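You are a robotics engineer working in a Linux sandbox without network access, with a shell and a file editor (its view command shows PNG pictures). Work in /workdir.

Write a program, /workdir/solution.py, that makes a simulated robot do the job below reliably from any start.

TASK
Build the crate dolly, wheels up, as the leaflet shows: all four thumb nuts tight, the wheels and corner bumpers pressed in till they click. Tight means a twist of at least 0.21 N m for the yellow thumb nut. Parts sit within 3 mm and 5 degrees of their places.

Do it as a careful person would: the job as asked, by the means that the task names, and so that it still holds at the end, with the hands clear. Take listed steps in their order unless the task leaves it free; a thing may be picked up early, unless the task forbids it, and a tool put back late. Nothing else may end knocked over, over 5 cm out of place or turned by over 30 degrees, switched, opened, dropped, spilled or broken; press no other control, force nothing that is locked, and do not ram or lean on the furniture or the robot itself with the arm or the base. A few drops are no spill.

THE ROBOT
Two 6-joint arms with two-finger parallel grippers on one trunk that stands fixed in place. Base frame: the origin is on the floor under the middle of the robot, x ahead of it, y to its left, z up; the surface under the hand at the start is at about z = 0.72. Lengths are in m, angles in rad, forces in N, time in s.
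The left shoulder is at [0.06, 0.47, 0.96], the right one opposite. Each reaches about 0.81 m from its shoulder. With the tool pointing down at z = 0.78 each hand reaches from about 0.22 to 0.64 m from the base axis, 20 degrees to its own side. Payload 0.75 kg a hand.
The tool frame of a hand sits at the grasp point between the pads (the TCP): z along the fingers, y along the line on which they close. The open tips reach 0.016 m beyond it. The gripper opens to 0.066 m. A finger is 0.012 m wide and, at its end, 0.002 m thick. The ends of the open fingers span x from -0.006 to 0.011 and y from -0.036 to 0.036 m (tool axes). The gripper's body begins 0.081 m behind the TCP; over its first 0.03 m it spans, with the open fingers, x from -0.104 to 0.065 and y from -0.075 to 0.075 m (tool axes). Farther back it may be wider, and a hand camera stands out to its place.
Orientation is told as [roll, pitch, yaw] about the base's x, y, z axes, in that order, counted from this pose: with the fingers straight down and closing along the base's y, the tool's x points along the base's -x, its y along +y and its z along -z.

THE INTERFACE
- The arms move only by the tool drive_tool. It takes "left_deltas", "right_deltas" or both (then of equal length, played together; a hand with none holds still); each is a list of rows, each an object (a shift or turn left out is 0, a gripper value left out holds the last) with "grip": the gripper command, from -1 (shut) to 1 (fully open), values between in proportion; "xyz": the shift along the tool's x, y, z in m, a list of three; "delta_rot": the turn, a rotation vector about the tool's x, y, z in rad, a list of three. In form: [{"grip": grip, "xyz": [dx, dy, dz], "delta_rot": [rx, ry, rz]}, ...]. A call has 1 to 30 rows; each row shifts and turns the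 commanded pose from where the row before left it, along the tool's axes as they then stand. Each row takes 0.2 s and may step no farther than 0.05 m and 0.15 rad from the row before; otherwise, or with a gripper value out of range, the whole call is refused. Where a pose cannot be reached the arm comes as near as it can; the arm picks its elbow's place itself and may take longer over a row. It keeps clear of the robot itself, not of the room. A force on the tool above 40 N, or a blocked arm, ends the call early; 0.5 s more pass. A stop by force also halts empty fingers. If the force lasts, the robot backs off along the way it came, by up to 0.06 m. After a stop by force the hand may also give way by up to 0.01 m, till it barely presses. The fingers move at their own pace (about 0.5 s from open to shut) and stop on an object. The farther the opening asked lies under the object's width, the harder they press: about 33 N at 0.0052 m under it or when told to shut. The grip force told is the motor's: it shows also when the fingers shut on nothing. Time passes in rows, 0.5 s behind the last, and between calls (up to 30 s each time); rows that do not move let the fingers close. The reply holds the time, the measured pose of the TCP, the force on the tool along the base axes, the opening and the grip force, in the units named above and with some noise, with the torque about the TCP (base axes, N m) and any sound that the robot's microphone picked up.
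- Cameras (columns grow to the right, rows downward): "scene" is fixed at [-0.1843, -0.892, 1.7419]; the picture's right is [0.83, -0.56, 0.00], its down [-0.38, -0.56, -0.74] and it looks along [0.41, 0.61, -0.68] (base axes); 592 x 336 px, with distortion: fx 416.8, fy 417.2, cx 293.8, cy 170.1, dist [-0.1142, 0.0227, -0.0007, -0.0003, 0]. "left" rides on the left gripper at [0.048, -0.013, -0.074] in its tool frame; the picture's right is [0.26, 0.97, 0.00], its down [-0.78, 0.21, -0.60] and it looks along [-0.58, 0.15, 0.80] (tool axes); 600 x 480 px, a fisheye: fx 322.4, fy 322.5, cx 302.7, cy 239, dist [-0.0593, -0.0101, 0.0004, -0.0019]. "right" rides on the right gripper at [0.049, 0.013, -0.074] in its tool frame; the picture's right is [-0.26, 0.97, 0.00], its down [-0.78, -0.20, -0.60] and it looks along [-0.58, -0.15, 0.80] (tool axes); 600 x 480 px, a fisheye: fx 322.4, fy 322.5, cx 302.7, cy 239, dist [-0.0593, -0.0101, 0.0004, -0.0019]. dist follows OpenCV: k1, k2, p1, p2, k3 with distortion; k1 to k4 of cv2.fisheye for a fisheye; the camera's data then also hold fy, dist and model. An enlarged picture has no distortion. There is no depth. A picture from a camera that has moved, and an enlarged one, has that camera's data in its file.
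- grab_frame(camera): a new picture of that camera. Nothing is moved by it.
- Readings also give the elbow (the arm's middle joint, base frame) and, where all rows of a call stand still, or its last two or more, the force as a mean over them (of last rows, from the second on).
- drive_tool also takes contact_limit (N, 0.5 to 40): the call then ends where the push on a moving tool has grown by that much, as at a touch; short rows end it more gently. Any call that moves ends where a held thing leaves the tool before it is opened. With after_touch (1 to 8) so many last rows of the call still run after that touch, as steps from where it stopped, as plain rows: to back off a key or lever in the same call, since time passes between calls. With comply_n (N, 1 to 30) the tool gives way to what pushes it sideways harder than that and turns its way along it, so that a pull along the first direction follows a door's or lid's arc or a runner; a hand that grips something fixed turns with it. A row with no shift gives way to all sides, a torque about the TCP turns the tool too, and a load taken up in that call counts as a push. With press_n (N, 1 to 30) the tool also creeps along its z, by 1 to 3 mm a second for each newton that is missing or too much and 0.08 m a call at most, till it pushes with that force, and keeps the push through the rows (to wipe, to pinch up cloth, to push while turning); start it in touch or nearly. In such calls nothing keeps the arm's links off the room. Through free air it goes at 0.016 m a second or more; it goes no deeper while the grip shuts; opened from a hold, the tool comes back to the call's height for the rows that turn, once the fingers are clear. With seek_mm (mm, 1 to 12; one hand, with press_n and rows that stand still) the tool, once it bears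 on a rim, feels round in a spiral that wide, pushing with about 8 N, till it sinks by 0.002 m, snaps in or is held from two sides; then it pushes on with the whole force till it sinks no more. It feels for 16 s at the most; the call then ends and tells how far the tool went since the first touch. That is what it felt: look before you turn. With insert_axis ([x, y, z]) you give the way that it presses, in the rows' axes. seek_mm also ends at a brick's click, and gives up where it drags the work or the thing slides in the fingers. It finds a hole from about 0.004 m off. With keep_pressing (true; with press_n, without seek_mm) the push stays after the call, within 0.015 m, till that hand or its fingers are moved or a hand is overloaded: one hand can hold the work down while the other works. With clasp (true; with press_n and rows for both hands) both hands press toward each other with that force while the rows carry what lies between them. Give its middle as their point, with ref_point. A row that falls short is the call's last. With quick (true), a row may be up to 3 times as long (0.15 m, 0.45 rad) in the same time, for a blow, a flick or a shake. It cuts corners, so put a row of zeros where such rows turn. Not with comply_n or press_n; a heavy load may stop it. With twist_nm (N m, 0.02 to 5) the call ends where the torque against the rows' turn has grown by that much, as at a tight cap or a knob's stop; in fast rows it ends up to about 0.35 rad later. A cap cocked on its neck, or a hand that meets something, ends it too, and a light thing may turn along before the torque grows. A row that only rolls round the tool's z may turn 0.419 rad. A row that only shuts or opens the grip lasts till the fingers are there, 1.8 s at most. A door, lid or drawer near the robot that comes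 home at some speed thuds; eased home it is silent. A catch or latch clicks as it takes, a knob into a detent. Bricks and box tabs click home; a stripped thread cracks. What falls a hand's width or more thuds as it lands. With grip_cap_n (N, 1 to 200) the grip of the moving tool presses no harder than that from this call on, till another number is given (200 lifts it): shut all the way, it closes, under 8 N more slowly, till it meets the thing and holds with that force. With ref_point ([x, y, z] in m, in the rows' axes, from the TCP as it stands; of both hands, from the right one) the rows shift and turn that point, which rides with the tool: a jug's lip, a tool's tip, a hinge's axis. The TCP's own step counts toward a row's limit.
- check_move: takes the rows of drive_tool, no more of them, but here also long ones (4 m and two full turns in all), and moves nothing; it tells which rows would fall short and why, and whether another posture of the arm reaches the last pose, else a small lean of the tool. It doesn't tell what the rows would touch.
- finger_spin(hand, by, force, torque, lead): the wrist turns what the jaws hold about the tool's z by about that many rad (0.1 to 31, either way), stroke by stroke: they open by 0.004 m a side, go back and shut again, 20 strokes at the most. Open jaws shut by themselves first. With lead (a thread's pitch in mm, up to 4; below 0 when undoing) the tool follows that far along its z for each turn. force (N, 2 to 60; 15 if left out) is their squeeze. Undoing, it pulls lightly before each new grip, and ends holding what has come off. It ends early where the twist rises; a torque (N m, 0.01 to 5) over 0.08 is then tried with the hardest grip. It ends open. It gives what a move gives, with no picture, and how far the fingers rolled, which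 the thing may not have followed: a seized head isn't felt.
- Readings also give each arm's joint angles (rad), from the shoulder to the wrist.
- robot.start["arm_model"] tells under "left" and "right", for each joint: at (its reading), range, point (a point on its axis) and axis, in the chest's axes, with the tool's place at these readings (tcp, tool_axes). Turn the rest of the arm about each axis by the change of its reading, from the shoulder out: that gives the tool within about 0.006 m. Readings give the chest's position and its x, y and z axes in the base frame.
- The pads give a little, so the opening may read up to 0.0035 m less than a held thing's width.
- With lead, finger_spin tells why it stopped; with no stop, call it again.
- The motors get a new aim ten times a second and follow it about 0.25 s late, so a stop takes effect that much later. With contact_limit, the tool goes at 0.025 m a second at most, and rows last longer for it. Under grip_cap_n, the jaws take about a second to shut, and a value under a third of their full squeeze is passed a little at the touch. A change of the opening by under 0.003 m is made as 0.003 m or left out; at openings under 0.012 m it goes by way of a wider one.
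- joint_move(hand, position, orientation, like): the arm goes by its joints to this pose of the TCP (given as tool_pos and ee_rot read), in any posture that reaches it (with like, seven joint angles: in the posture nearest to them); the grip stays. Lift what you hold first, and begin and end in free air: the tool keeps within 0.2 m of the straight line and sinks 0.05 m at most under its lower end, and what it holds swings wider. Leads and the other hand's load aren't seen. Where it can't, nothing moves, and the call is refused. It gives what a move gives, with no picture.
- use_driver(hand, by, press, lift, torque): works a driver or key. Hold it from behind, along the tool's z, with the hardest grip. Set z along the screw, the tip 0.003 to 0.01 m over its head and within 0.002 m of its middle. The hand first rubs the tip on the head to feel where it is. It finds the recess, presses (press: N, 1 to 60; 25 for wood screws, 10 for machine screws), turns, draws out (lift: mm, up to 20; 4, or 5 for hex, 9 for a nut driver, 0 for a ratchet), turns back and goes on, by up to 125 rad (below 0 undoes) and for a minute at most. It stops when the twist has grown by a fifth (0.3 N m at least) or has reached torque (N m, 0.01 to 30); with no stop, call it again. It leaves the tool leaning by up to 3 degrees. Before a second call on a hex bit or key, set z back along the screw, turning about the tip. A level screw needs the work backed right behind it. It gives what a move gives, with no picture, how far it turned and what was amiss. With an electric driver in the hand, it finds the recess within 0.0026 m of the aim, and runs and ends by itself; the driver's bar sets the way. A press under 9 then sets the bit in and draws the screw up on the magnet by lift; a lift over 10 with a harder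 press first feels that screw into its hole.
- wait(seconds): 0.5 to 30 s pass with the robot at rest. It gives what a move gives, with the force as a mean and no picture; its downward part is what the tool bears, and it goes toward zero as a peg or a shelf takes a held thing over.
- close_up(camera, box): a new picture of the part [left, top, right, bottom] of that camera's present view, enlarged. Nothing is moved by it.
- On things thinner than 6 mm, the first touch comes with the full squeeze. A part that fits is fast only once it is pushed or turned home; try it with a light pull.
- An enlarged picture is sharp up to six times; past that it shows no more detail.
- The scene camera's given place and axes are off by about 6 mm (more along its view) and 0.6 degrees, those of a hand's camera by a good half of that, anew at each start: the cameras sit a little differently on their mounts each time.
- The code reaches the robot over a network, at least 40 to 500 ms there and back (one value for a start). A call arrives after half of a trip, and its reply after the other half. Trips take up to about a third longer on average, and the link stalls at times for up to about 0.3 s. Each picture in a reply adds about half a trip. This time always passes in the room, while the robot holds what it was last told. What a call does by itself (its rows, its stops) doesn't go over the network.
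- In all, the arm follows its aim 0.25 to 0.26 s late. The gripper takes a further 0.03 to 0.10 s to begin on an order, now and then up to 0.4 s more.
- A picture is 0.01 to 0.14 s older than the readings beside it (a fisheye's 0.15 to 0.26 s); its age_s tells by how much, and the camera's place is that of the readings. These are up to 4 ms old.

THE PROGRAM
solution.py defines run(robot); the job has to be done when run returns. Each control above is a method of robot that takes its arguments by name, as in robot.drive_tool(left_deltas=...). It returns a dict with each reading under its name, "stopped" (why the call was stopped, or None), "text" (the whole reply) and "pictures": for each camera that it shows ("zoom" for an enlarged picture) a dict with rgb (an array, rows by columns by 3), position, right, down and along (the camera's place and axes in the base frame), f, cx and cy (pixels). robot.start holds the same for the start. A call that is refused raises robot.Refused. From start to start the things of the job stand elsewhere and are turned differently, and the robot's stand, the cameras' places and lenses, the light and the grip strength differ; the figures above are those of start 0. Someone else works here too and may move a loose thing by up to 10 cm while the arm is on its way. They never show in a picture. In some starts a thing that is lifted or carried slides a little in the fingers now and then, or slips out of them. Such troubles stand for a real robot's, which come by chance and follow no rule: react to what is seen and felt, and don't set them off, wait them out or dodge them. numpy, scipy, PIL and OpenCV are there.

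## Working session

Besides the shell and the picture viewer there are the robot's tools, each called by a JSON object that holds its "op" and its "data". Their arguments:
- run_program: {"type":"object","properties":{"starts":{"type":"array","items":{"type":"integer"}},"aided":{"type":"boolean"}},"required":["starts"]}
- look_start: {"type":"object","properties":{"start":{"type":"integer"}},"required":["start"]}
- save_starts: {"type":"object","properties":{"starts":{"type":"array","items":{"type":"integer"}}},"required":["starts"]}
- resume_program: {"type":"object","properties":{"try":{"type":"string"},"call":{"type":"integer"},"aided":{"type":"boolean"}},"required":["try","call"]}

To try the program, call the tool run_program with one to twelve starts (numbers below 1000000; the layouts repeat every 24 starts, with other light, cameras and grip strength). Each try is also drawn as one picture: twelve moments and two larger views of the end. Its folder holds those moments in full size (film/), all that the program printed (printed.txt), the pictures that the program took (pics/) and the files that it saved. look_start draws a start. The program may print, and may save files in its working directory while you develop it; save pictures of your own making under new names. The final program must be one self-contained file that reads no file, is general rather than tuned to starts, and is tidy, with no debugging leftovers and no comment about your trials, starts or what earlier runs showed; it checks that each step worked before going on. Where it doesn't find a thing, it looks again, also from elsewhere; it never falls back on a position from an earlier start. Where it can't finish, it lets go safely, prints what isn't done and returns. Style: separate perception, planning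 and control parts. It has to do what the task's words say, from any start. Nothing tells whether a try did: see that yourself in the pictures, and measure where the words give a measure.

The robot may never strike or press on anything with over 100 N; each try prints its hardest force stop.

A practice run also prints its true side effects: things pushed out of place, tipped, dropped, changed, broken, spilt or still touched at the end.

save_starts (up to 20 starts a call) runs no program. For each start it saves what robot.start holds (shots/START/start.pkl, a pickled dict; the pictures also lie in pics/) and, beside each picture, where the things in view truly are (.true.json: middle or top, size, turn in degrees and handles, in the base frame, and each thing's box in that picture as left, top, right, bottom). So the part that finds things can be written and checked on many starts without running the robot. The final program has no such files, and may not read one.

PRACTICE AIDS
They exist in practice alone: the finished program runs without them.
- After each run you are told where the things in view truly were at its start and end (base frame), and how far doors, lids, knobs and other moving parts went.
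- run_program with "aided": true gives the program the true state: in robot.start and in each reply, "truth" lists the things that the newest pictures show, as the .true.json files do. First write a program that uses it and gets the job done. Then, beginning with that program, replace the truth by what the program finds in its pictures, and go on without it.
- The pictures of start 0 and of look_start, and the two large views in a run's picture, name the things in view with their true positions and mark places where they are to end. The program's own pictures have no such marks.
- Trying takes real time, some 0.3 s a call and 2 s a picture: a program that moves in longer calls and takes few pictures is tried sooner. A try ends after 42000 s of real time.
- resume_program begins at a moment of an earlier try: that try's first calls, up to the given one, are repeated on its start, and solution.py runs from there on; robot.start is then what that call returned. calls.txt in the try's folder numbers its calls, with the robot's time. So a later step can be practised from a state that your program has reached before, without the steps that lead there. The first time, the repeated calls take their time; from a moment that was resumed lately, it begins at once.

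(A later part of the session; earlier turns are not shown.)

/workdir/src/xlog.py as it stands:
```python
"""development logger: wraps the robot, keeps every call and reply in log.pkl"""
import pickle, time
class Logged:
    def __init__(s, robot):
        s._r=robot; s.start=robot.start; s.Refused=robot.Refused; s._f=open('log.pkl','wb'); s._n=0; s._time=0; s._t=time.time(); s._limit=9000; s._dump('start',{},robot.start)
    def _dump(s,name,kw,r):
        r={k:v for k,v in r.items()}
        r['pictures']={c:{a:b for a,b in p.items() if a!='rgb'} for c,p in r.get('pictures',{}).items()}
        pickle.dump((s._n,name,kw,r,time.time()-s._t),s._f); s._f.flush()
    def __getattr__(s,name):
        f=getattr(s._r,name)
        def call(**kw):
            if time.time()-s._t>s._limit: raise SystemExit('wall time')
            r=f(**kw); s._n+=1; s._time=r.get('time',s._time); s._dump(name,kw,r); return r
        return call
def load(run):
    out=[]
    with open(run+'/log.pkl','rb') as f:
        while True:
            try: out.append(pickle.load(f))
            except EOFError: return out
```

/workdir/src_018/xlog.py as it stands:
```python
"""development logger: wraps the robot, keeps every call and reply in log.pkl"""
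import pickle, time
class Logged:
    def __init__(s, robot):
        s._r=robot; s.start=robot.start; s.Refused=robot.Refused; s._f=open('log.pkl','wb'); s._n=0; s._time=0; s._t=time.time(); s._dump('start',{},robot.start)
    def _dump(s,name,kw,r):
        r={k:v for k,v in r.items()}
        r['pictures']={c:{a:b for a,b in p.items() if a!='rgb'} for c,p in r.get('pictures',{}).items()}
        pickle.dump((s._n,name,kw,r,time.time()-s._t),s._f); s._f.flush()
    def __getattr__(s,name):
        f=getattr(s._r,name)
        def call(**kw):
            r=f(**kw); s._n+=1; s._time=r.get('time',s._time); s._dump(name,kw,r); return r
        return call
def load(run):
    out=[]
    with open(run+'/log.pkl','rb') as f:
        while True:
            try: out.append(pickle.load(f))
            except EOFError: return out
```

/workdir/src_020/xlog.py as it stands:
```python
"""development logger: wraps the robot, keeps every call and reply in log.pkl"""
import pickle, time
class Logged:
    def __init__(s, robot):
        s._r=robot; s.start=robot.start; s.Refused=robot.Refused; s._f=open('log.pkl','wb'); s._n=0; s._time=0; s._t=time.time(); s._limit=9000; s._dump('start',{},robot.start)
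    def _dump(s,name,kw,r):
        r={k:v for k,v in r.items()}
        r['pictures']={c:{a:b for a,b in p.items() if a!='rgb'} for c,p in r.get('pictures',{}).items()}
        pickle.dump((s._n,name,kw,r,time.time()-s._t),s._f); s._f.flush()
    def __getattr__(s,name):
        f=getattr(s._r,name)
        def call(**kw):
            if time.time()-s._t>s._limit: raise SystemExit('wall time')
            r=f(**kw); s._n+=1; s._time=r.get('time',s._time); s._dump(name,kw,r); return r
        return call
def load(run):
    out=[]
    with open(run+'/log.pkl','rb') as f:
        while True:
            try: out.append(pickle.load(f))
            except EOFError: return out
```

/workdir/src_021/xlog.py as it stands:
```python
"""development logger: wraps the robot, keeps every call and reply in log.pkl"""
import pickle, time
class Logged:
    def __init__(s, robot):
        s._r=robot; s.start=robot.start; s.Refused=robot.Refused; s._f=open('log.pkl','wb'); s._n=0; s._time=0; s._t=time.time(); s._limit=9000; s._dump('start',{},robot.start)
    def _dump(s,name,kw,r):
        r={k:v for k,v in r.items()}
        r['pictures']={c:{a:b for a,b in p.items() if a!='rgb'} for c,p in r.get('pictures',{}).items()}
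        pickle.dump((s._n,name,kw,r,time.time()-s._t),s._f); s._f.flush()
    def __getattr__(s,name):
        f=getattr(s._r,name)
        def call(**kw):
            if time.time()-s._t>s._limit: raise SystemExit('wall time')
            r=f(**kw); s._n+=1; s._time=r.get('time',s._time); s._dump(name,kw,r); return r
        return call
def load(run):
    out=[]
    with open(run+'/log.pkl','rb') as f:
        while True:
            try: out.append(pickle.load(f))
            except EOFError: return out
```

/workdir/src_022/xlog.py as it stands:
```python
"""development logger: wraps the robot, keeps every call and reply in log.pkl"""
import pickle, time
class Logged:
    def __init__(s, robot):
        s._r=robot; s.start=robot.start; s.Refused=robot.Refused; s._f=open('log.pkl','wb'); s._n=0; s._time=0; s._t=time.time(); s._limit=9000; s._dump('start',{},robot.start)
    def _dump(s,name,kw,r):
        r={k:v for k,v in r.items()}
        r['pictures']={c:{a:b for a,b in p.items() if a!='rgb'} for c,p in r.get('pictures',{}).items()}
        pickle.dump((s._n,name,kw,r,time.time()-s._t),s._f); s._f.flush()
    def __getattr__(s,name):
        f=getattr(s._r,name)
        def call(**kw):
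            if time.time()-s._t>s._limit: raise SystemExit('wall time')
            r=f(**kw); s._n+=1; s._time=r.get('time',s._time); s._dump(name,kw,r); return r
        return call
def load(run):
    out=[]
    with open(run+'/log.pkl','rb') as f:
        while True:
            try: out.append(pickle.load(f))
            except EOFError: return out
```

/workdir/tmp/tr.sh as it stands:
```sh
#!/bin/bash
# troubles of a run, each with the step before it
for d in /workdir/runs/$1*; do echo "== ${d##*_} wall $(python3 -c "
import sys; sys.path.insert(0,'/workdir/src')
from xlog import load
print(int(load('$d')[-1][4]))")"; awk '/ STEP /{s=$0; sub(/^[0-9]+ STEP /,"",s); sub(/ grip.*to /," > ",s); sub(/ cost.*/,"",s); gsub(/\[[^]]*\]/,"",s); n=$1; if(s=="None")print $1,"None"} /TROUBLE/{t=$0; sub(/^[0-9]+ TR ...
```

{"op": "run_program", "data": {"starts": [60,61,62,63,64,65,66,67,68,69,70,71]}}

```text
start 60: the program ran to its end; ended at 1942 s after 1140 calls; force stops 0; side effects: none; picture: runs/022_start60/film.png
truly, at the start (base frame, m): dolly brace middle [0.357, 0.192, 0.74], turned -90.0 degrees; dolly brace middle [0.357, -0.152, 0.74], turned -90.0 degrees; wheel fork middle [0.466, 0.278, 0.747], turned -90.0 degrees; wheel fork middle [0.593, 0.278, 0.747], turned -90.0 degrees; wheel fork middle [0.465, -0.238, 0.747], turned -90.0 degrees; wheel fork middle [0.592, -0.238, 0.747], turned -90.0 degrees; yellow thumb nut middle [0.398, 0.513, 0.728], turned -110.0 degrees; dolly wheel middle [0.474, 0.347, 0.745], turned 110.0 degrees; corner bumper middle [0.346, 0.428, 0.736], turned -5.0 degrees; yellow thumb nut middle [0.485, 0.518, 0.728], turned 97.0 degrees; dolly wheel middle [0.63, 0.343, 0.745], turned -29.0 degrees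; corner bumper middle [0.597, 0.413, 0.736], turned -90.0 degrees; yellow thumb nut middle [0.446, -0.309, 0.734], turned 55.0 degrees; dolly wheel middle [0.507, -0.308, 0.751], turned -90.0 degrees; corner bumper middle [0.68, -0.343, 0.734], turned -48.0 degrees; yellow thumb nut middle [0.34, -0.433, 0.728], turned 125.0 degrees
truly, at the end (base frame, m): dolly brace middle [0.466, 0.021, 0.746], turned -90.0 degrees; dolly brace middle [0.598, 0.022, 0.746], turned -89.0 degrees; wheel fork middle [0.597, 0.127, 0.771], turned -179.0 degrees; wheel fork middle [0.465, 0.127, 0.771], turned -180.0 degrees; wheel fork middle [0.598, -0.085, 0.771], turned 0.0 degrees; wheel fork middle [0.467, -0.086, 0.771], turned 1.0 degrees; yellow thumb nut middle [0.464, 0.092, 0.761], turned -127.0 degrees; dolly wheel middle [0.597, 0.156, 0.784], turned -179.0 degrees; corner bumper middle [0.417, 0.207, 0.753], turned -50.0 degrees; yellow thumb nut middle [0.596, 0.093, 0.761], turned 142.0 degrees; dolly wheel middle [0.465, 0.155, 0.784], turned -180.0 degrees; corner bumper middle [0.641, 0.209, 0.753], turned 163.0 degrees; yellow thumb nut middle [0.598, -0.051, 0.761], turned 99.0 degrees; dolly wheel middle [0.598, -0.114, 0.784], turned 0.0 degrees; corner bumper middle [0.421, -0.167, 0.753], turned -104.0 degrees; yellow thumb nut middle [0.466, -0.052, 0.761], turned -96.0 degrees
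The dolly is built.

start 61: the program ran to its end; ended at 399 s after 228 calls; force stops 0; side effects: none; picture: runs/022_start61/film.png
truly, at the start (base frame, m): dolly brace middle [0.307, 0.042, 0.74], turned -90.0 degrees; dolly brace middle [0.307, -0.302, 0.74], turned -90.0 degrees; wheel fork middle [0.421, 0.298, 0.746], turned -75.0 degrees; wheel fork middle [0.542, 0.128, 0.747], turned -90.0 degrees; wheel fork middle [0.415, -0.388, 0.747], turned -90.0 degrees; wheel fork middle [0.542, -0.388, 0.747], turned -90.0 degrees; yellow thumb nut middle [0.241, 0.14, 0.728], turned 41.0 degrees; dolly wheel middle [0.374, 0.204, 0.745], turned -138.0 degrees; corner bumper middle [0.297, 0.283, 0.736], turned -161.0 degrees; dolly wheel middle [0.549, 0.185, 0.745], turned -84.0 degrees; corner bumper middle [0.547, 0.263, 0.736], turned -90.0 degrees; yellow thumb nut middle [0.377, -0.455, 0.734], turned -90.0 degrees; dolly wheel middle [0.457, -0.458, 0.751], turned -90.0 degrees; corner bumper middle [0.294, -0.495, 0.736], turned 80.0 degrees; yellow thumb nut middle [0.482, -0.558, 0.731], turned 110.0 degrees; dolly wheel middle [0.547, -0.458, 0.751], turned -90.0 degrees
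truly, at the end (base frame, m): dolly brace middle [0.415, -0.131, 0.746], turned -90.0 degrees; dolly brace middle [0.547, -0.131, 0.746], turned 90.0 degrees; wheel fork middle [0.421, 0.298, 0.746], turned -75.0 degrees; wheel fork middle [0.416, -0.024, 0.771], turned 180.0 degrees; wheel fork middle [0.415, -0.238, 0.771], turned 0.0 degrees; wheel fork middle [0.548, -0.238, 0.771], turned 0.0 degrees; yellow thumb nut middle [0.241, 0.14, 0.728], turned 41.0 degrees; dolly wheel middle [0.365, 0.12, 0.745], turned 57.0 degrees; corner bumper middle [0.297, 0.283, 0.736], turned -161.0 degrees; yellow thumb nut middle [0.623, 0.349, 0.728], turned -74.0 degrees; dolly wheel middle [0.549, 0.185, 0.745], turned -83.0 degrees; corner bumper middle [0.547, 0.263, 0.736], turned -90.0 degrees; yellow thumb nut middle [0.377, -0.455, 0.734], turned -90.0 degrees; dolly wheel middle [0.457, -0.458, 0.751], turned -90.0 degrees; corner bumper middle [0.294, -0.495, 0.736], turned 80.0 degrees; yellow thumb nut middle [0.482, -0.558, 0.731], turned 110.0 degrees
Not done: far left fork, far left nut, far left wheel, far left bumper, far right nut, far right wheel, far right bumper, near left nut, near left wheel, near left bumper, near right nut, near right wheel, near right bumper

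start 62: the program ran to its end; ended at 1990 s after 1264 calls; force stops 0; side effects: none; picture: runs/022_start62/film.png
truly, at the start (base frame, m): dolly brace middle [0.407, 0.192, 0.74], turned -90.0 degrees; dolly brace middle [0.407, -0.152, 0.74], turned -90.0 degrees; wheel fork middle [0.515, 0.278, 0.747], turned -90.0 degrees; wheel fork middle [0.642, 0.278, 0.747], turned -90.0 degrees; wheel fork middle [0.515, -0.238, 0.747], turned -90.0 degrees; wheel fork middle [0.642, -0.238, 0.747], turned -90.0 degrees; yellow thumb nut middle [0.526, 0.346, 0.734], turned -148.0 degrees; dolly wheel middle [0.471, 0.484, 0.739], turned -30.0 degrees; corner bumper middle [0.621, 0.5, 0.73], turned -177.0 degrees; yellow thumb nut middle [0.443, 0.407, 0.734], turned 170.0 degrees; dolly wheel middle [0.706, 0.418, 0.745], turned -80.0 degrees; corner bumper middle [0.705, 0.336, 0.736], turned -85.0 degrees; yellow thumb nut middle [0.477, -0.305, 0.734], turned -90.0 degrees; dolly wheel middle [0.557, -0.308, 0.751], turned -90.0 degrees; corner bumper middle [0.745, -0.333, 0.73], turned -61.0 degrees; yellow thumb nut middle [0.417, -0.434, 0.728], turned -68.0 degrees
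truly, at the end (base frame, m): dolly brace middle [0.518, 0.019, 0.746], turned -91.0 degrees; dolly brace middle [0.65, 0.016, 0.746], turned -91.0 degrees; wheel fork middle [0.519, 0.125, 0.771], turned 179.0 degrees; wheel fork middle [0.65, 0.124, 0.771], turned 180.0 degrees; wheel fork middle [0.648, -0.089, 0.771], turned 0.0 degrees; wheel fork middle [0.517, -0.088, 0.771], turned -1.0 degrees; yellow thumb nut middle [0.65, 0.089, 0.761], turned -60.0 degrees; dolly wheel middle [0.651, 0.152, 0.784], turned 179.0 degrees; corner bumper middle [0.697, 0.204, 0.753], turned -147.0 degrees; yellow thumb nut middle [0.518, 0.09, 0.761], turned -166.0 degrees; dolly wheel middle [0.519, 0.154, 0.784], turned 179.0 degrees; corner bumper middle [0.473, 0.206, 0.753], turned -162.0 degrees; yellow thumb nut middle [0.516, -0.054, 0.761], turned -23.0 degrees; dolly wheel middle [0.648, -0.118, 0.784], turned 0.0 degrees; corner bumper middle [0.469, -0.168, 0.753], turned 43.0 degrees; yellow thumb nut middle [0.648, -0.055, 0.761], turned 49.0 degrees
The dolly is built.

start 63: the program ran to its end; ended at 1888 s after 1198 calls; force stops 0; side effects: none; picture: runs/022_start63/film.png
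truly, at the start (base frame, m): dolly brace middle [0.357, 0.192, 0.74], turned -90.0 degrees; dolly brace middle [0.357, -0.152, 0.74], turned -90.0 degrees; wheel fork middle [0.466, 0.278, 0.747], turned -90.0 degrees; wheel fork middle [0.593, 0.278, 0.747], turned -90.0 degrees; wheel fork middle [0.465, -0.238, 0.747], turned -90.0 degrees; wheel fork middle [0.592, -0.238, 0.747], turned -90.0 degrees; yellow thumb nut middle [0.337, 0.425, 0.734], turned -161.0 degrees; dolly wheel middle [0.566, 0.515, 0.739], turned -155.0 degrees; corner bumper middle [0.372, 0.49, 0.73], turned -11.0 degrees; yellow thumb nut middle [0.297, 0.333, 0.728], turned -100.0 degrees; dolly wheel middle [0.567, 0.391, 0.745], turned 136.0 degrees; corner bumper middle [0.669, 0.376, 0.736], turned 176.0 degrees; yellow thumb nut middle [0.41, -0.288, 0.734], turned -19.0 degrees; dolly wheel middle [0.472, -0.302, 0.745], turned -169.0 degrees; corner bumper middle [0.446, -0.428, 0.73], turned -51.0 degrees; yellow thumb nut middle [0.672, -0.422, 0.728], turned 48.0 degrees
truly, at the end (base frame, m): dolly brace middle [0.467, 0.02, 0.746], turned -90.0 degrees; dolly brace middle [0.599, 0.021, 0.746], turned 90.0 degrees; wheel fork middle [0.599, 0.127, 0.771], turned -180.0 degrees; wheel fork middle [0.466, 0.126, 0.771], turned -180.0 degrees; wheel fork middle [0.599, -0.086, 0.771], turned 0.0 degrees; wheel fork middle [0.466, -0.087, 0.771], turned 0.0 degrees; yellow thumb nut middle [0.466, 0.092, 0.761], turned 74.0 degrees; dolly wheel middle [0.466, 0.154, 0.784], turned -180.0 degrees; corner bumper middle [0.42, 0.207, 0.753], turned 68.0 degrees; yellow thumb nut middle [0.598, 0.092, 0.761], turned 117.0 degrees; dolly wheel middle [0.599, 0.155, 0.784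], turned -180.0 degrees; corner bumper middle [0.644, 0.207, 0.753], turned 57.0 degrees; yellow thumb nut middle [0.598, -0.052, 0.761], turned 128.0 degrees; dolly wheel middle [0.599, -0.114, 0.784], turned -179.0 degrees; corner bumper middle [0.644, -0.167, 0.753], turned -80.0 degrees; yellow thumb nut middle [0.466, -0.052, 0.761], turned 75.0 degrees
The dolly is built.

start 64: the program ran to its end; ended at 2299 s after 1326 calls; force stops 0; side effects: none; picture: runs/022_start64/film.png
truly, at the start (base frame, m): dolly brace middle [0.357, 0.192, 0.74], turned -90.0 degrees; dolly brace middle [0.357, -0.152, 0.74], turned -90.0 degrees; wheel fork middle [0.466, 0.278, 0.747], turned -90.0 degrees; wheel fork middle [0.625, 0.481, 0.744], turned 41.0 degrees; wheel fork middle [0.465, -0.238, 0.747], turned -90.0 degrees; wheel fork middle [0.611, -0.237, 0.747], turned 92.0 degrees; yellow thumb nut middle [0.381, 0.52, 0.728], turned -175.0 degrees; dolly wheel middle [0.506, 0.393, 0.745], turned -72.0 degrees; corner bumper middle [0.35, 0.393, 0.736], turned 2.0 degrees; yellow thumb nut middle [0.482, 0.486, 0.728], turned 30.0 degrees; dolly wheel middle [0.576, 0.304, 0.745], turned -65.0 degrees; corner bumper middle [0.66, 0.358, 0.736], turned 139.0 degrees; yellow thumb nut middle [0.427, -0.305, 0.734], turned -90.0 degrees; dolly wheel middle [0.507, -0.308, 0.751], turned -90.0 degrees; corner bumper middle [0.592, -0.41, 0.734], turned -166.0 degrees; yellow thumb nut middle [0.444, -0.426, 0.728], turned -159.0 degrees
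truly, at the end (base frame, m): dolly brace middle [0.466, 0.018, 0.746], turned -90.0 degrees; dolly brace middle [0.598, 0.018, 0.746], turned -90.0 degrees; wheel fork middle [0.467, 0.125, 0.771], turned 180.0 degrees; wheel fork middle [0.599, 0.124, 0.771], turned -180.0 degrees; wheel fork middle [0.466, -0.088, 0.771], turned 0.0 degrees; wheel fork middle [0.598, -0.089, 0.771], turned -1.0 degrees; dolly wheel middle [0.468, 0.154, 0.784], turned 180.0 degrees; corner bumper middle [0.645, 0.205, 0.753], turned -134.0 degrees; yellow thumb nut middle [0.598, 0.09, 0.761], turned -157.0 degrees; dolly wheel middle [0.599, 0.152, 0.784], turned -180.0 degrees; corner bumper middle [0.421, 0.206, 0.753], turned -102.0 degrees; yellow thumb nut middle [0.598, -0.054, 0.761], turned 26.0 degrees; dolly wheel middle [0.466, -0.116, 0.784], turned 0.0 degrees; corner bumper middle [0.419, -0.168, 0.753], turned -13.0 degrees; yellow thumb nut middle [0.466, -0.054, 0.761], turned 57.0 degrees; dolly wheel middle [0.597, -0.118, 0.784], turned -1.0 degrees
The dolly is built.
Pressed with full force, but not heard to click: near left wheel

start 65: the program ran to its end; ended at 1724 s after 1138 calls; force stops 0; side effects: none; picture: runs/022_start65/film.png
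truly, at the start (base frame, m): dolly brace middle [0.307, 0.142, 0.74], turned -90.0 degrees; dolly brace middle [0.307, -0.202, 0.74], turned -90.0 degrees; wheel fork middle [0.393, 0.327, 0.747], turned -75.0 degrees; wheel fork middle [0.543, 0.228, 0.747], turned -90.0 degrees; wheel fork middle [0.415, -0.288, 0.747], turned -90.0 degrees; wheel fork middle [0.6, -0.276, 0.747], turned -82.0 degrees; yellow thumb nut middle [0.248, 0.139, 0.728], turned 165.0 degrees; dolly wheel middle [0.464, 0.435, 0.739], turned -12.0 degrees; corner bumper middle [0.267, 0.415, 0.73], turned 19.0 degrees; yellow thumb nut middle [0.33, 0.429, 0.728], turned 175.0 degrees; dolly wheel middle [0.509, 0.29, 0.745], turned -29.0 degrees; corner bumper middle [0.592, 0.311, 0.736], turned 3.0 degrees; yellow thumb nut middle [0.377, -0.355, 0.734], turned -90.0 degrees; dolly wheel middle [0.626, -0.36, 0.741], turned 0.0 degrees; corner bumper middle [0.368, -0.482, 0.73], turned 103.0 degrees; yellow thumb nut middle [0.29, -0.432, 0.734], turned 77.0 degrees
truly, at the end (base frame, m): dolly brace middle [0.548, -0.032, 0.746], turned -90.0 degrees; dolly brace middle [0.416, -0.031, 0.746], turned -90.0 degrees; wheel fork middle [0.417, 0.075, 0.771], turned 179.0 degrees; wheel fork middle [0.549, 0.074, 0.771], turned 180.0 degrees; wheel fork middle [0.415, -0.137, 0.771], turned 0.0 degrees; wheel fork middle [0.547, -0.138, 0.771], turned 0.0 degrees; yellow thumb nut middle [0.416, 0.041, 0.761], turned -108.0 degrees; dolly wheel middle [0.417, 0.104, 0.784], turned 179.0 degrees; corner bumper middle [0.371, 0.156, 0.753], turned 3.0 degrees; yellow thumb nut middle [0.548, 0.04, 0.761], turned 34.0 degrees; dolly wheel middle [0.549, 0.103, 0.784], turned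 180.0 degrees; corner bumper middle [0.595, 0.155, 0.753], turned 135.0 degrees; yellow thumb nut middle [0.416, -0.103, 0.761], turned 159.0 degrees; dolly wheel middle [0.547, -0.166, 0.784], turned 180.0 degrees; corner bumper middle [0.369, -0.218, 0.753], turned 164.0 degrees; yellow thumb nut middle [0.548, -0.104, 0.761], turned -133.0 degrees
The dolly is built.

start 66: the program ran to its end; ended at 2466 s after 1235 calls; force stops 0; side effects: none; picture: runs/022_start66/film.png
truly, at the start (base frame, m): dolly brace middle [0.407, 0.242, 0.74], turned -90.0 degrees; dolly brace middle [0.407, -0.102, 0.74], turned -90.0 degrees; wheel fork middle [0.43, 0.483, 0.747], turned -69.0 degrees; wheel fork middle [0.642, 0.328, 0.747], turned -90.0 degrees; wheel fork middle [0.515, -0.188, 0.747], turned -90.0 degrees; wheel fork middle [0.642, -0.188, 0.747], turned -90.0 degrees; yellow thumb nut middle [0.347, 0.402, 0.728], turned 9.0 degrees; dolly wheel middle [0.634, 0.565, 0.739], turned -77.0 degrees; corner bumper middle [0.533, 0.439, 0.736], turned 16.0 degrees; yellow thumb nut middle [0.348, 0.205, 0.728], turned -158.0 degrees; dolly wheel middle [0.694, 0.389, 0.745], turned -42.0 degrees; corner bumper middle [0.629, 0.457, 0.736], turned -90.0 degrees; yellow thumb nut middle [0.462, -0.237, 0.734], turned 80.0 degrees; dolly wheel middle [0.557, -0.258, 0.751], turned -90.0 degrees; corner bumper middle [0.584, -0.359, 0.735], turned 19.0 degrees; yellow thumb nut middle [0.495, -0.382, 0.728], turned 65.0 degrees
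truly, at the end (base frame, m): dolly brace middle [0.518, 0.07, 0.746], turned -90.0 degrees; dolly brace middle [0.65, 0.07, 0.746], turned -90.0 degrees; wheel fork middle [0.517, 0.176, 0.771], turned -179.0 degrees; wheel fork middle [0.649, 0.177, 0.771], turned -180.0 degrees; wheel fork middle [0.519, -0.036, 0.771], turned 0.0 degrees; wheel fork middle [0.651, -0.036, 0.771], turned 0.0 degrees; yellow thumb nut middle [0.517, 0.142, 0.761], turned -144.0 degrees; dolly wheel middle [0.517, 0.204, 0.784], turned -179.0 degrees; corner bumper middle [0.694, 0.258, 0.753], turned -118.0 degrees; yellow thumb nut middle [0.649, 0.143, 0.761], turned -141.0 degrees; dolly wheel middle [0.649, 0.206, 0.784], turned -180.0 degrees; corner bumper middle [0.47, 0.256, 0.753], turned -39.0 degrees; yellow thumb nut middle [0.518, -0.002, 0.761], turned -117.0 degrees; dolly wheel middle [0.651, -0.064, 0.784], turned 0.0 degrees; corner bumper middle [0.697, -0.116, 0.753], turned 138.0 degrees; yellow thumb nut middle [0.65, -0.001, 0.761], turned 92.0 degrees
The dolly is built.

start 67: the program ran to its end; ended at 2293 s after 1430 calls; force stops 0; side effects: none; picture: runs/022_start67/film.png
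truly, at the start (base frame, m): dolly brace middle [0.407, 0.092, 0.74], turned -90.0 degrees; dolly brace middle [0.407, -0.252, 0.74], turned -90.0 degrees; wheel fork middle [0.513, 0.219, 0.747], turned -162.0 degrees; wheel fork middle [0.642, 0.178, 0.747], turned -90.0 degrees; wheel fork middle [0.515, -0.338, 0.747], turned -90.0 degrees; wheel fork middle [0.642, -0.338, 0.747], turned -90.0 degrees; yellow thumb nut middle [0.348, 0.167, 0.728], turned -96.0 degrees; dolly wheel middle [0.568, 0.409, 0.739], turned -141.0 degrees; corner bumper middle [0.479, 0.425, 0.73], turned 134.0 degrees; yellow thumb nut middle [0.433, 0.285, 0.734], turned -97.0 degrees; dolly wheel middle [0.612, 0.301, 0.745], turned 126.0 degrees; corner bumper middle [0.692, 0.307, 0.736], turned 69.0 degrees; yellow thumb nut middle [0.477, -0.405, 0.734], turned -90.0 degrees; dolly wheel middle [0.557, -0.408, 0.751], turned -90.0 degrees; corner bumper middle [0.547, -0.504, 0.736], turned -63.0 degrees; yellow thumb nut middle [0.41, -0.521, 0.728], turned 142.0 degrees
truly, at the end (base frame, m): dolly brace middle [0.65, -0.081, 0.746], turned -90.0 degrees; dolly brace middle [0.518, -0.08, 0.746], turned -90.0 degrees; wheel fork middle [0.519, 0.026, 0.771], turned 179.0 degrees; wheel fork middle [0.65, 0.025, 0.771], turned 180.0 degrees; wheel fork middle [0.517, -0.187, 0.771], turned 0.0 degrees; wheel fork middle [0.649, -0.187, 0.771], turned 0.0 degrees; yellow thumb nut middle [0.517, -0.152, 0.761], turned 9.0 degrees; dolly wheel middle [0.519, 0.054, 0.784], turned 179.0 degrees; corner bumper middle [0.473, 0.107, 0.753], turned 72.0 degrees; yellow thumb nut middle [0.518, -0.008, 0.761], turned -73.0 degrees; dolly wheel middle [0.65, 0.054, 0.784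], turned -180.0 degrees; corner bumper middle [0.697, 0.106, 0.753], turned -4.0 degrees; yellow thumb nut middle [0.65, -0.009, 0.761], turned -178.0 degrees; dolly wheel middle [0.649, -0.216, 0.784], turned 0.0 degrees; corner bumper middle [0.694, -0.268, 0.753], turned -27.0 degrees; yellow thumb nut middle [0.649, -0.153, 0.761], turned 63.0 degrees
The dolly is built.

start 68: the program ran to its end; ended at 283 s after 177 calls; force stops 0; side effects: none; picture: runs/022_start68/film.png
truly, at the start (base frame, m): dolly brace middle [0.307, 0.192, 0.74], turned -90.0 degrees; dolly brace middle [0.307, -0.152, 0.74], turned -90.0 degrees; wheel fork middle [0.319, 0.442, 0.747], turned -123.0 degrees; wheel fork middle [0.543, 0.278, 0.747], turned -90.0 degrees; wheel fork middle [0.415, -0.238, 0.747], turned -90.0 degrees; wheel fork middle [0.542, -0.238, 0.747], turned -90.0 degrees; yellow thumb nut middle [0.245, 0.257, 0.728], turned 1.0 degrees; dolly wheel middle [0.407, 0.449, 0.739], turned 78.0 degrees; corner bumper middle [0.465, 0.43, 0.736], turned 96.0 degrees; yellow thumb nut middle [0.389, 0.527, 0.728], turned 21.0 degrees; dolly wheel middle [0.603, 0.341, 0.745], turned -82.0 degrees; corner bumper middle [0.524, 0.383, 0.736], turned 87.0 degrees; yellow thumb nut middle [0.377, -0.305, 0.734], turned -90.0 degrees; dolly wheel middle [0.648, -0.306, 0.739], turned -89.0 degrees; corner bumper middle [0.542, -0.393, 0.736], turned 113.0 degrees; yellow thumb nut middle [0.473, -0.408, 0.731], turned 129.0 degrees
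truly, at the end (base frame, m): dolly brace middle [0.416, 0.02, 0.746], turned -90.0 degrees; dolly brace middle [0.549, 0.019, 0.746], turned -90.0 degrees; wheel fork middle [0.319, 0.442, 0.747], turned -123.0 degrees; wheel fork middle [0.456, 0.292, 0.747], turned -91.0 degrees; wheel fork middle [0.416, -0.087, 0.771], turned 0.0 degrees; wheel fork middle [0.548, -0.086, 0.771], turned 0.0 degrees; yellow thumb nut middle [0.245, 0.257, 0.728], turned 1.0 degrees; dolly wheel middle [0.407, 0.449, 0.739], turned 78.0 degrees; corner bumper middle [0.465, 0.43, 0.736], turned 96.0 degrees; yellow thumb nut middle [0.389, 0.527, 0.728], turned 21.0 degrees; dolly wheel middle [0.603, 0.341, 0.745], turned -81.0 degrees; corner bumper middle [0.524, 0.383, 0.736], turned 87.0 degrees; yellow thumb nut middle [0.377, -0.305, 0.734], turned -90.0 degrees; dolly wheel middle [0.553, -0.295, 0.745], turned -18.0 degrees; corner bumper middle [0.323, -0.349, 0.736], turned 38.0 degrees; barcode reader clear key middle [0.316, 0.638, 0.763], slid to -0.0 (shut 0.0, open 0.002)
truly, parts that move: barcode reader clear key slides from 0 (shut) to 2 (open) mm: -0 at the start, -0 to -0 on the way, -0 at the end
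Not done: far left fork, far left nut, far left wheel, far left bumper, far right nut, far right wheel, far right bumper, near left fork, near left nut, near left wheel, near left bumper, near right nut, near right wheel, near right bumper

start 69: the program ran to its end; ended at 1872 s after 1241 calls; force stops 0; side effects: none; picture: runs/022_start69/film.png
truly, at the start (base frame, m): dolly brace middle [0.357, 0.142, 0.74], turned -90.0 degrees; dolly brace middle [0.357, -0.202, 0.74], turned -90.0 degrees; wheel fork middle [0.466, 0.228, 0.747], turned -90.0 degrees; wheel fork middle [0.593, 0.228, 0.747], turned -90.0 degrees; wheel fork middle [0.465, -0.288, 0.747], turned -90.0 degrees; wheel fork middle [0.63, -0.279, 0.747], turned -78.0 degrees; yellow thumb nut middle [0.295, 0.215, 0.728], turned -80.0 degrees; dolly wheel middle [0.302, 0.158, 0.739], turned 84.0 degrees; corner bumper middle [0.45, 0.331, 0.736], turned 144.0 degrees; yellow thumb nut middle [0.38, 0.386, 0.734], turned -78.0 degrees; dolly wheel middle [0.657, 0.294, 0.745], turned 104.0 degrees; corner bumper middle [0.558, 0.306, 0.736], turned -151.0 degrees; yellow thumb nut middle [0.427, -0.355, 0.734], turned -90.0 degrees; dolly wheel middle [0.507, -0.358, 0.751], turned -90.0 degrees; corner bumper middle [0.676, -0.439, 0.734], turned -50.0 degrees; yellow thumb nut middle [0.354, -0.484, 0.728], turned -172.0 degrees
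truly, at the end (base frame, m): dolly brace middle [0.598, -0.028, 0.746], turned -90.0 degrees; dolly brace middle [0.466, -0.028, 0.746], turned -90.0 degrees; wheel fork middle [0.597, 0.078, 0.771], turned -179.0 degrees; wheel fork middle [0.464, 0.077, 0.771], turned -180.0 degrees; wheel fork middle [0.466, -0.135, 0.771], turned 0.0 degrees; wheel fork middle [0.598, -0.135, 0.771], turned 0.0 degrees; yellow thumb nut middle [0.597, 0.044, 0.761], turned 99.0 degrees; dolly wheel middle [0.464, 0.106, 0.784], turned 180.0 degrees; corner bumper middle [0.643, 0.159, 0.753], turned -168.0 degrees; yellow thumb nut middle [0.465, 0.043, 0.761], turned 113.0 degrees; dolly wheel middle [0.597, 0.106, 0.784], turned -180.0 degrees; corner bumper middle [0.419, 0.158, 0.753], turned 44.0 degrees; yellow thumb nut middle [0.597, -0.1, 0.761], turned -51.0 degrees; dolly wheel middle [0.466, -0.163, 0.784], turned 0.0 degrees; corner bumper middle [0.42, -0.216, 0.753], turned 28.0 degrees; yellow thumb nut middle [0.465, -0.101, 0.761], turned -36.0 degrees
The dolly is built.

start 70: the program ran to its end; ended at 2011 s after 1165 calls; force stops 0; side effects: none; picture: runs/022_start70/film.png
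truly, at the start (base frame, m): dolly brace middle [0.357, 0.092, 0.74], turned -90.0 degrees; dolly brace middle [0.357, -0.252, 0.74], turned -90.0 degrees; wheel fork middle [0.466, 0.21, 0.747], turned 9.0 degrees; wheel fork middle [0.638, 0.169, 0.747], turned -93.0 degrees; wheel fork middle [0.465, -0.338, 0.747], turned -90.0 degrees; wheel fork middle [0.592, -0.338, 0.747], turned -90.0 degrees; yellow thumb nut middle [0.512, 0.372, 0.728], turned -94.0 degrees; dolly wheel middle [0.584, 0.392, 0.739], turned 80.0 degrees; corner bumper middle [0.388, 0.382, 0.73], turned -5.0 degrees; yellow thumb nut middle [0.325, 0.289, 0.734], turned -70.0 degrees; dolly wheel middle [0.654, 0.289, 0.745], turned -97.0 degrees; corner bumper middle [0.597, 0.313, 0.736], turned -90.0 degrees; yellow thumb nut middle [0.427, -0.405, 0.734], turned -90.0 degrees; dolly wheel middle [0.507, -0.408, 0.751], turned -90.0 degrees; corner bumper middle [0.496, -0.532, 0.73], turned -136.0 degrees; yellow thumb nut middle [0.372, -0.439, 0.734], turned 111.0 degrees
truly, at the end (base frame, m): dolly brace middle [0.411, -0.044, 0.752], turned -104.0 degrees; dolly brace middle [0.283, -0.011, 0.752], turned -104.0 degrees; wheel fork middle [0.437, 0.058, 0.777], turned 166.0 degrees; wheel fork middle [0.309, 0.091, 0.777], turned 166.0 degrees; wheel fork middle [0.386, -0.147, 0.777], turned -14.0 degrees; wheel fork middle [0.258, -0.115, 0.777], turned -14.0 degrees; yellow thumb nut middle [0.301, 0.058, 0.767], turned -107.0 degrees; dolly wheel middle [0.584, 0.392, 0.739], turned 80.0 degrees; corner bumper middle [0.388, 0.382, 0.73], turned -5.0 degrees; yellow thumb nut middle [0.429, 0.026, 0.767], turned -178.0 degrees; dolly wheel middle [0.444, 0.086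, 0.79], turned 167.0 degrees; corner bumper middle [0.597, 0.313, 0.736], turned -90.0 degrees; yellow thumb nut middle [0.394, -0.114, 0.767], turned -123.0 degrees; dolly wheel middle [0.379, -0.175, 0.79], turned -14.0 degrees; corner bumper middle [0.496, -0.532, 0.73], turned -136.0 degrees; dolly wheel middle [0.672, -0.399, 0.739], turned -89.0 degrees
truly, parts that move: barcode reader clear key slides from 0 (shut) to 2 (open) mm: -0 at the start, -0 to -0 on the way, -0 at the end; barcode reader power key slides from 0 (shut) to 2 (open) mm: -0 at the start, -0 to -0 on the way, -0 at the end
Not done: far left bumper, far right bumper, near left wheel, near left bumper, near right wheel, near right bumper

start 71: the program ran to its end; ended at 1944 s after 1309 calls; force stops 0; side effects: none; picture: runs/022_start71/film.png
truly, at the start (base frame, m): dolly brace middle [0.357, 0.142, 0.74], turned -90.0 degrees; dolly brace middle [0.357, -0.202, 0.74], turned -90.0 degrees; wheel fork middle [0.331, 0.356, 0.747], turned 86.0 degrees; wheel fork middle [0.593, 0.228, 0.747], turned -90.0 degrees; wheel fork middle [0.465, -0.288, 0.747], turned -90.0 degrees; wheel fork middle [0.61, -0.27, 0.747], turned 103.0 degrees; yellow thumb nut middle [0.443, 0.45, 0.728], turned 170.0 degrees; dolly wheel middle [0.542, 0.459, 0.739], turned 84.0 degrees; corner bumper middle [0.464, 0.291, 0.736], turned 41.0 degrees; yellow thumb nut middle [0.413, 0.226, 0.734], turned 58.0 degrees; dolly wheel middle [0.556, 0.342, 0.745], turned 171.0 degrees; corner bumper middle [0.65, 0.362, 0.736], turned -76.0 degrees; yellow thumb nut middle [0.443, -0.338, 0.734], turned -31.0 degrees; dolly wheel middle [0.549, -0.36, 0.745], turned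 -90.0 degrees; corner bumper middle [0.529, -0.482, 0.73], turned -2.0 degrees; yellow thumb nut middle [0.394, -0.404, 0.734], turned 32.0 degrees
truly, at the end (base frame, m): dolly brace middle [0.599, -0.03, 0.746], turned -90.0 degrees; dolly brace middle [0.467, -0.03, 0.746], turned -90.0 degrees; wheel fork middle [0.468, 0.077, 0.771], turned 180.0 degrees; wheel fork middle [0.599, 0.076, 0.771], turned 179.0 degrees; wheel fork middle [0.598, -0.137, 0.771], turned 0.0 degrees; wheel fork middle [0.466, -0.136, 0.771], turned -1.0 degrees; yellow thumb nut middle [0.599, 0.041, 0.761], turned 110.0 degrees; dolly wheel middle [0.468, 0.105, 0.784], turned 180.0 degrees; corner bumper middle [0.645, 0.156, 0.753], turned -161.0 degrees; yellow thumb nut middle [0.467, 0.042, 0.761], turned 38.0 degrees; dolly wheel middle [0.599, 0.104, 0.784], turned 179.0 degrees; corner bumper middle [0.421, 0.157, 0.753], turned 28.0 degrees; yellow thumb nut middle [0.598, -0.103, 0.761], turned -66.0 degrees; dolly wheel middle [0.598, -0.166, 0.784], turned -179.0 degrees; corner bumper middle [0.643, -0.218, 0.753], turned 28.0 degrees; yellow thumb nut middle [0.466, -0.102, 0.761], turned 118.0 degrees
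The dolly is built.
```

```bash
cd /workdir/tmp; ./tr.sh 022 2>/dev/null | cut -c1-130
```

```text
== start60 wall 4385
36 SEARCH wheel 0
== start61 wall 689
36-50 carry right brace  > far | S:the held thing left the tool; the comman
50 SEARCH brace 0
85 None
218 None
221 None
223 None
225 None
== start62 wall 4606
1030-1045 carry right bumper  > far right | the bumper has slid too far in the hand
1122-1191 carry left bumper  > near left | the near left bumper does not go on
== start63 wall 3866
1000-1005 carry left bumper  > far left | the bumper lies otherwise than it seemed
1005-1012 carry right bumper  > far right | the bumper lies otherwise than it seemed
1119-1123 carry right bumper  > ('mat', array( | the bumper lies otherwise than it seemed
1157-1161 carry left bumper  > ('mat', array() | the bumper lies otherwise than it seemed
== start64 wall 5975
661-786 fasten right nut near right | S:the held thing left the tool; the comman
942-946 carry right wheel  > far right | the wheel is no longer there
946 SEARCH wheel 0
1095-1109 fasten left wheel near left | the near left wheel has not clicked
1109-1121 fasten left wheel near left | the near left wheel has not clicked
1121-1136 fasten left wheel near left | the near left wheel has not clicked
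== start65 wall 4778
787-791 carry right wheel  > far right | the wheel lies otherwise than it seemed
941-956 carry left bumper  > far left | the bumper has slid too far in the hand
== start66 wall 5328
36 SEARCH fork 0
1038-1057 carry right bumper  > far right | the bumper has slid too far in the hand
== start67 wall 5224
239-243 carry left fork  > far left | the fork is no longer there
243 SEARCH fork 0
272-278 carry right nut  > far right | the nut lies otherwise than it seemed
787-791 carry right nut  > ('mat', array()) | the nut lies otherwise than it seemed
1170-1207 carry right bumper  > far right | the bumper has slid too far in the hand
== start68 wall 475
90-93 carry left fork  > far left | the fork is no longer there
158 None
164 None
168 None
172 None
== start69 wall 4538
320 None
1064-1080 carry right bumper  > far right | the bumper has slid too far in the hand
1193-1199 carry right bumper  > near right | the bumper lies otherwise than it seemed
1199-1202 carry right bumper  > ('mat', array( | the bumper lies otherwise than it seemed
== start70 wall 4256
150-164 carry right brace  > far | S:the held thing left the tool; the comman
164 SEARCH brace 0
168 None
170 None
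290-303 carry left fork  > near left | S:the held thing left the tool; the comman
303 SEARCH fork 0
352 SEARCH fork 1
1116-1131 Shift(station=(-0.05, 0.0), pitch=-1 | the deck is not where it was
1139 None
1146 None
1152 None
1158 None
== start71 wall 4450
682-797 carry left nut  > near left | the near left nut does not go on
944-948 carry left wheel  > far left | the wheel lies otherwise than it seemed
```

```bash
cd /workdir; cat tmp/t_stuck.py; grep -E "STEP|TROUBLE|ADMIT|FORGET|SEARCH|OVERT" runs/022_start61/x.txt | awk '$1>=36' | cut -c1-130; echo; grep -E "STEP|TROUBLE|ADMIT|FORGET|SEARCH|OVERT" runs/022_start68/x.txt | cut -c1-130
```

```text
import sys,pickle,glob; sys.path.insert(0,'/workdir/src')
from p10_job import *
np.set_printoptions(precision=0,suppress=True,linewidth=200)
def last(run,n=None):
    f=sorted(glob.glob(f'/workdir/runs/{run}/s*.pkl'))[-1] if n is None else f'/workdir/runs/{run}/s{n:04d}.pkl'
    return pickle.load(open(f,'rb'))
if __name__=='__main__':
  for a in sys.argv[1:]:
    a=a.split(':'); job=last(a[0],int(a[1]) if len(a)>1 else None); w=job.world; P=job.planner
    print(a,'mat',w.mat[:2,3]*1000,'station',np.array(P.station)*1000,'target',P.target,'open',[(s.kind,s.name,bool(s.part)) for s in w.stages()[0]])
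    print('  ',' '.join('%s%s%s%s'%(p.kind[:2],p.carrier[0],(p.local[:3,3]*1000).round().astype(int).tolist(),'r%d'%p.regrips if p.regrips else '') for p in w.loose()).replace(', ',','))
    st=P.next_step(w.stages()); print('   ->',describe(st))
36 STEP carry right brace [-134.6  172.3    9.1] grip 2 cost 1.3 to far
50 TROUBLE stopped in row 4 (right hand): the held thing left the tool; the commanded pose is now the measured one
50 SEARCH brace 0
53 ADMIT brace 0.57 [257.4 -39.1 707.3] tilt 6 []
53 STEP carry right brace [-134.7 -172.1    9.8] grip 1 cost 2.0 to far
85 STEP None
88 ADMIT brace 0.95 [309.2  36.6 735.1] tilt 0 []
88 STEP carry right brace [-138.5  165.7    9. ] grip 0 cost 1.0 to near
127 STEP carry right fork [  72.  -258.5    0.8] grip 0 cost 1.8 to far right
157 STEP carry right fork [ -54.8 -258.4    0.6] grip 0 cost 2.9 to near right
184 STEP carry left fork [ 72.1 258.6   0.3] grip 1 cost 3.1 to near left
218 STEP None
221 STEP None
223 STEP None
225 STEP None

5 ADMIT fork 0.43 [ 506.6 -233.   727.1] tilt 1 []
5 ADMIT fork 0.48 [ 380.4 -227.5  726. ] tilt 0 []
5 ADMIT fork 0.50 [ 380.3 -227.3  726. ] tilt 0 []
5 ADMIT wheel 0.62 [ 543.3 -292.   745.6] tilt 0 []
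7 ADMIT nut 0.69 [ 380.2 -298.7  725.4] tilt 1 []
9 ADMIT bumper 0.68 [ 538.  -389.5  729.8] tilt 6 []
9 ADMIT bumper 0.92 [ 325.6 -346.8  724.7] tilt 0 []
11 ADMIT nut 0.59 [ 473.1 -399.7  725.4] tilt 37 []
15 ADMIT fork 0.48 [ 515.3 -235.8  726.6] tilt 0 []
15 ADMIT wheel 0.76 [ 651.6 -303.9  738.6] tilt 0 []
17 ADMIT fork 0.52 [ 515.7 -235.3  726.4] tilt 1 []
17 ADMIT bumper 0.96 [ 543.8 -391.4  724.1] tilt 2 []
22 ADMIT bumper 0.75 [466.6 430.9 727.4] tilt 3 []
22 ADMIT bumper 0.86 [526.2 385.9 726.4] tilt 0 []
24 ADMIT nut 0.55 [243.2 260.9 719.3] tilt 0 []
26 ADMIT fork 0.46 [291.6 457.6 721.9] tilt 9 []
26 ADMIT fork 0.49 [291.4 457.5 722.5] tilt 8 []
26 ADMIT nut 0.61 [384.6 530.7 719.7] tilt 1 []
28 ADMIT fork 0.43 [289.2 455.1 716.7] tilt 7 []
30 ADMIT wheel 0.77 [403.  452.3 739.5] tilt 1 []
32 ADMIT fork 0.39 [512.6 282.2 725.4] tilt 0 []
32 ADMIT wheel 0.72 [601.5 346.1 744.7] tilt 1 []
34 ADMIT fork 0.42 [511.2 282.2 726.6] tilt 0 []
36 STEP carry left brace [-133.7  172.3    6.6] grip 0 cost 1.4 to near
59 STEP carry left brace [-133.6 -172.5    7.4] grip 9 cost 4.8 to far
90 STEP carry left fork [ 72.2 258.4   0.2] grip 1 cost 2.0 to far left
93 TROUBLE the fork is no longer there
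93 STEP carry right fork [  72.  -258.5    0.1] grip 2 cost 2.0 to far right
131 STEP carry right fork [ -55.  -258.9    0.3] grip 0 cost 2.3 to near right
158 STEP None
162 ADMIT fork 0.40 [292.7 455.1 722.6] tilt 9 []
164 STEP None
166 ADMIT fork 0.41 [292.6 455.1 722.7] tilt 9 []
166 ADMIT fork 0.42 [292.4 455.1 723.1] tilt 8 []
168 STEP None
170 ADMIT fork 0.42 [292.6 455.  722.6] tilt 9 []
170 ADMIT fork 0.43 [292.4 455.1 723.1] tilt 8 []
172 STEP None
174 ADMIT fork 0.39 [292.6 455.1 722.5] tilt 9 []
```

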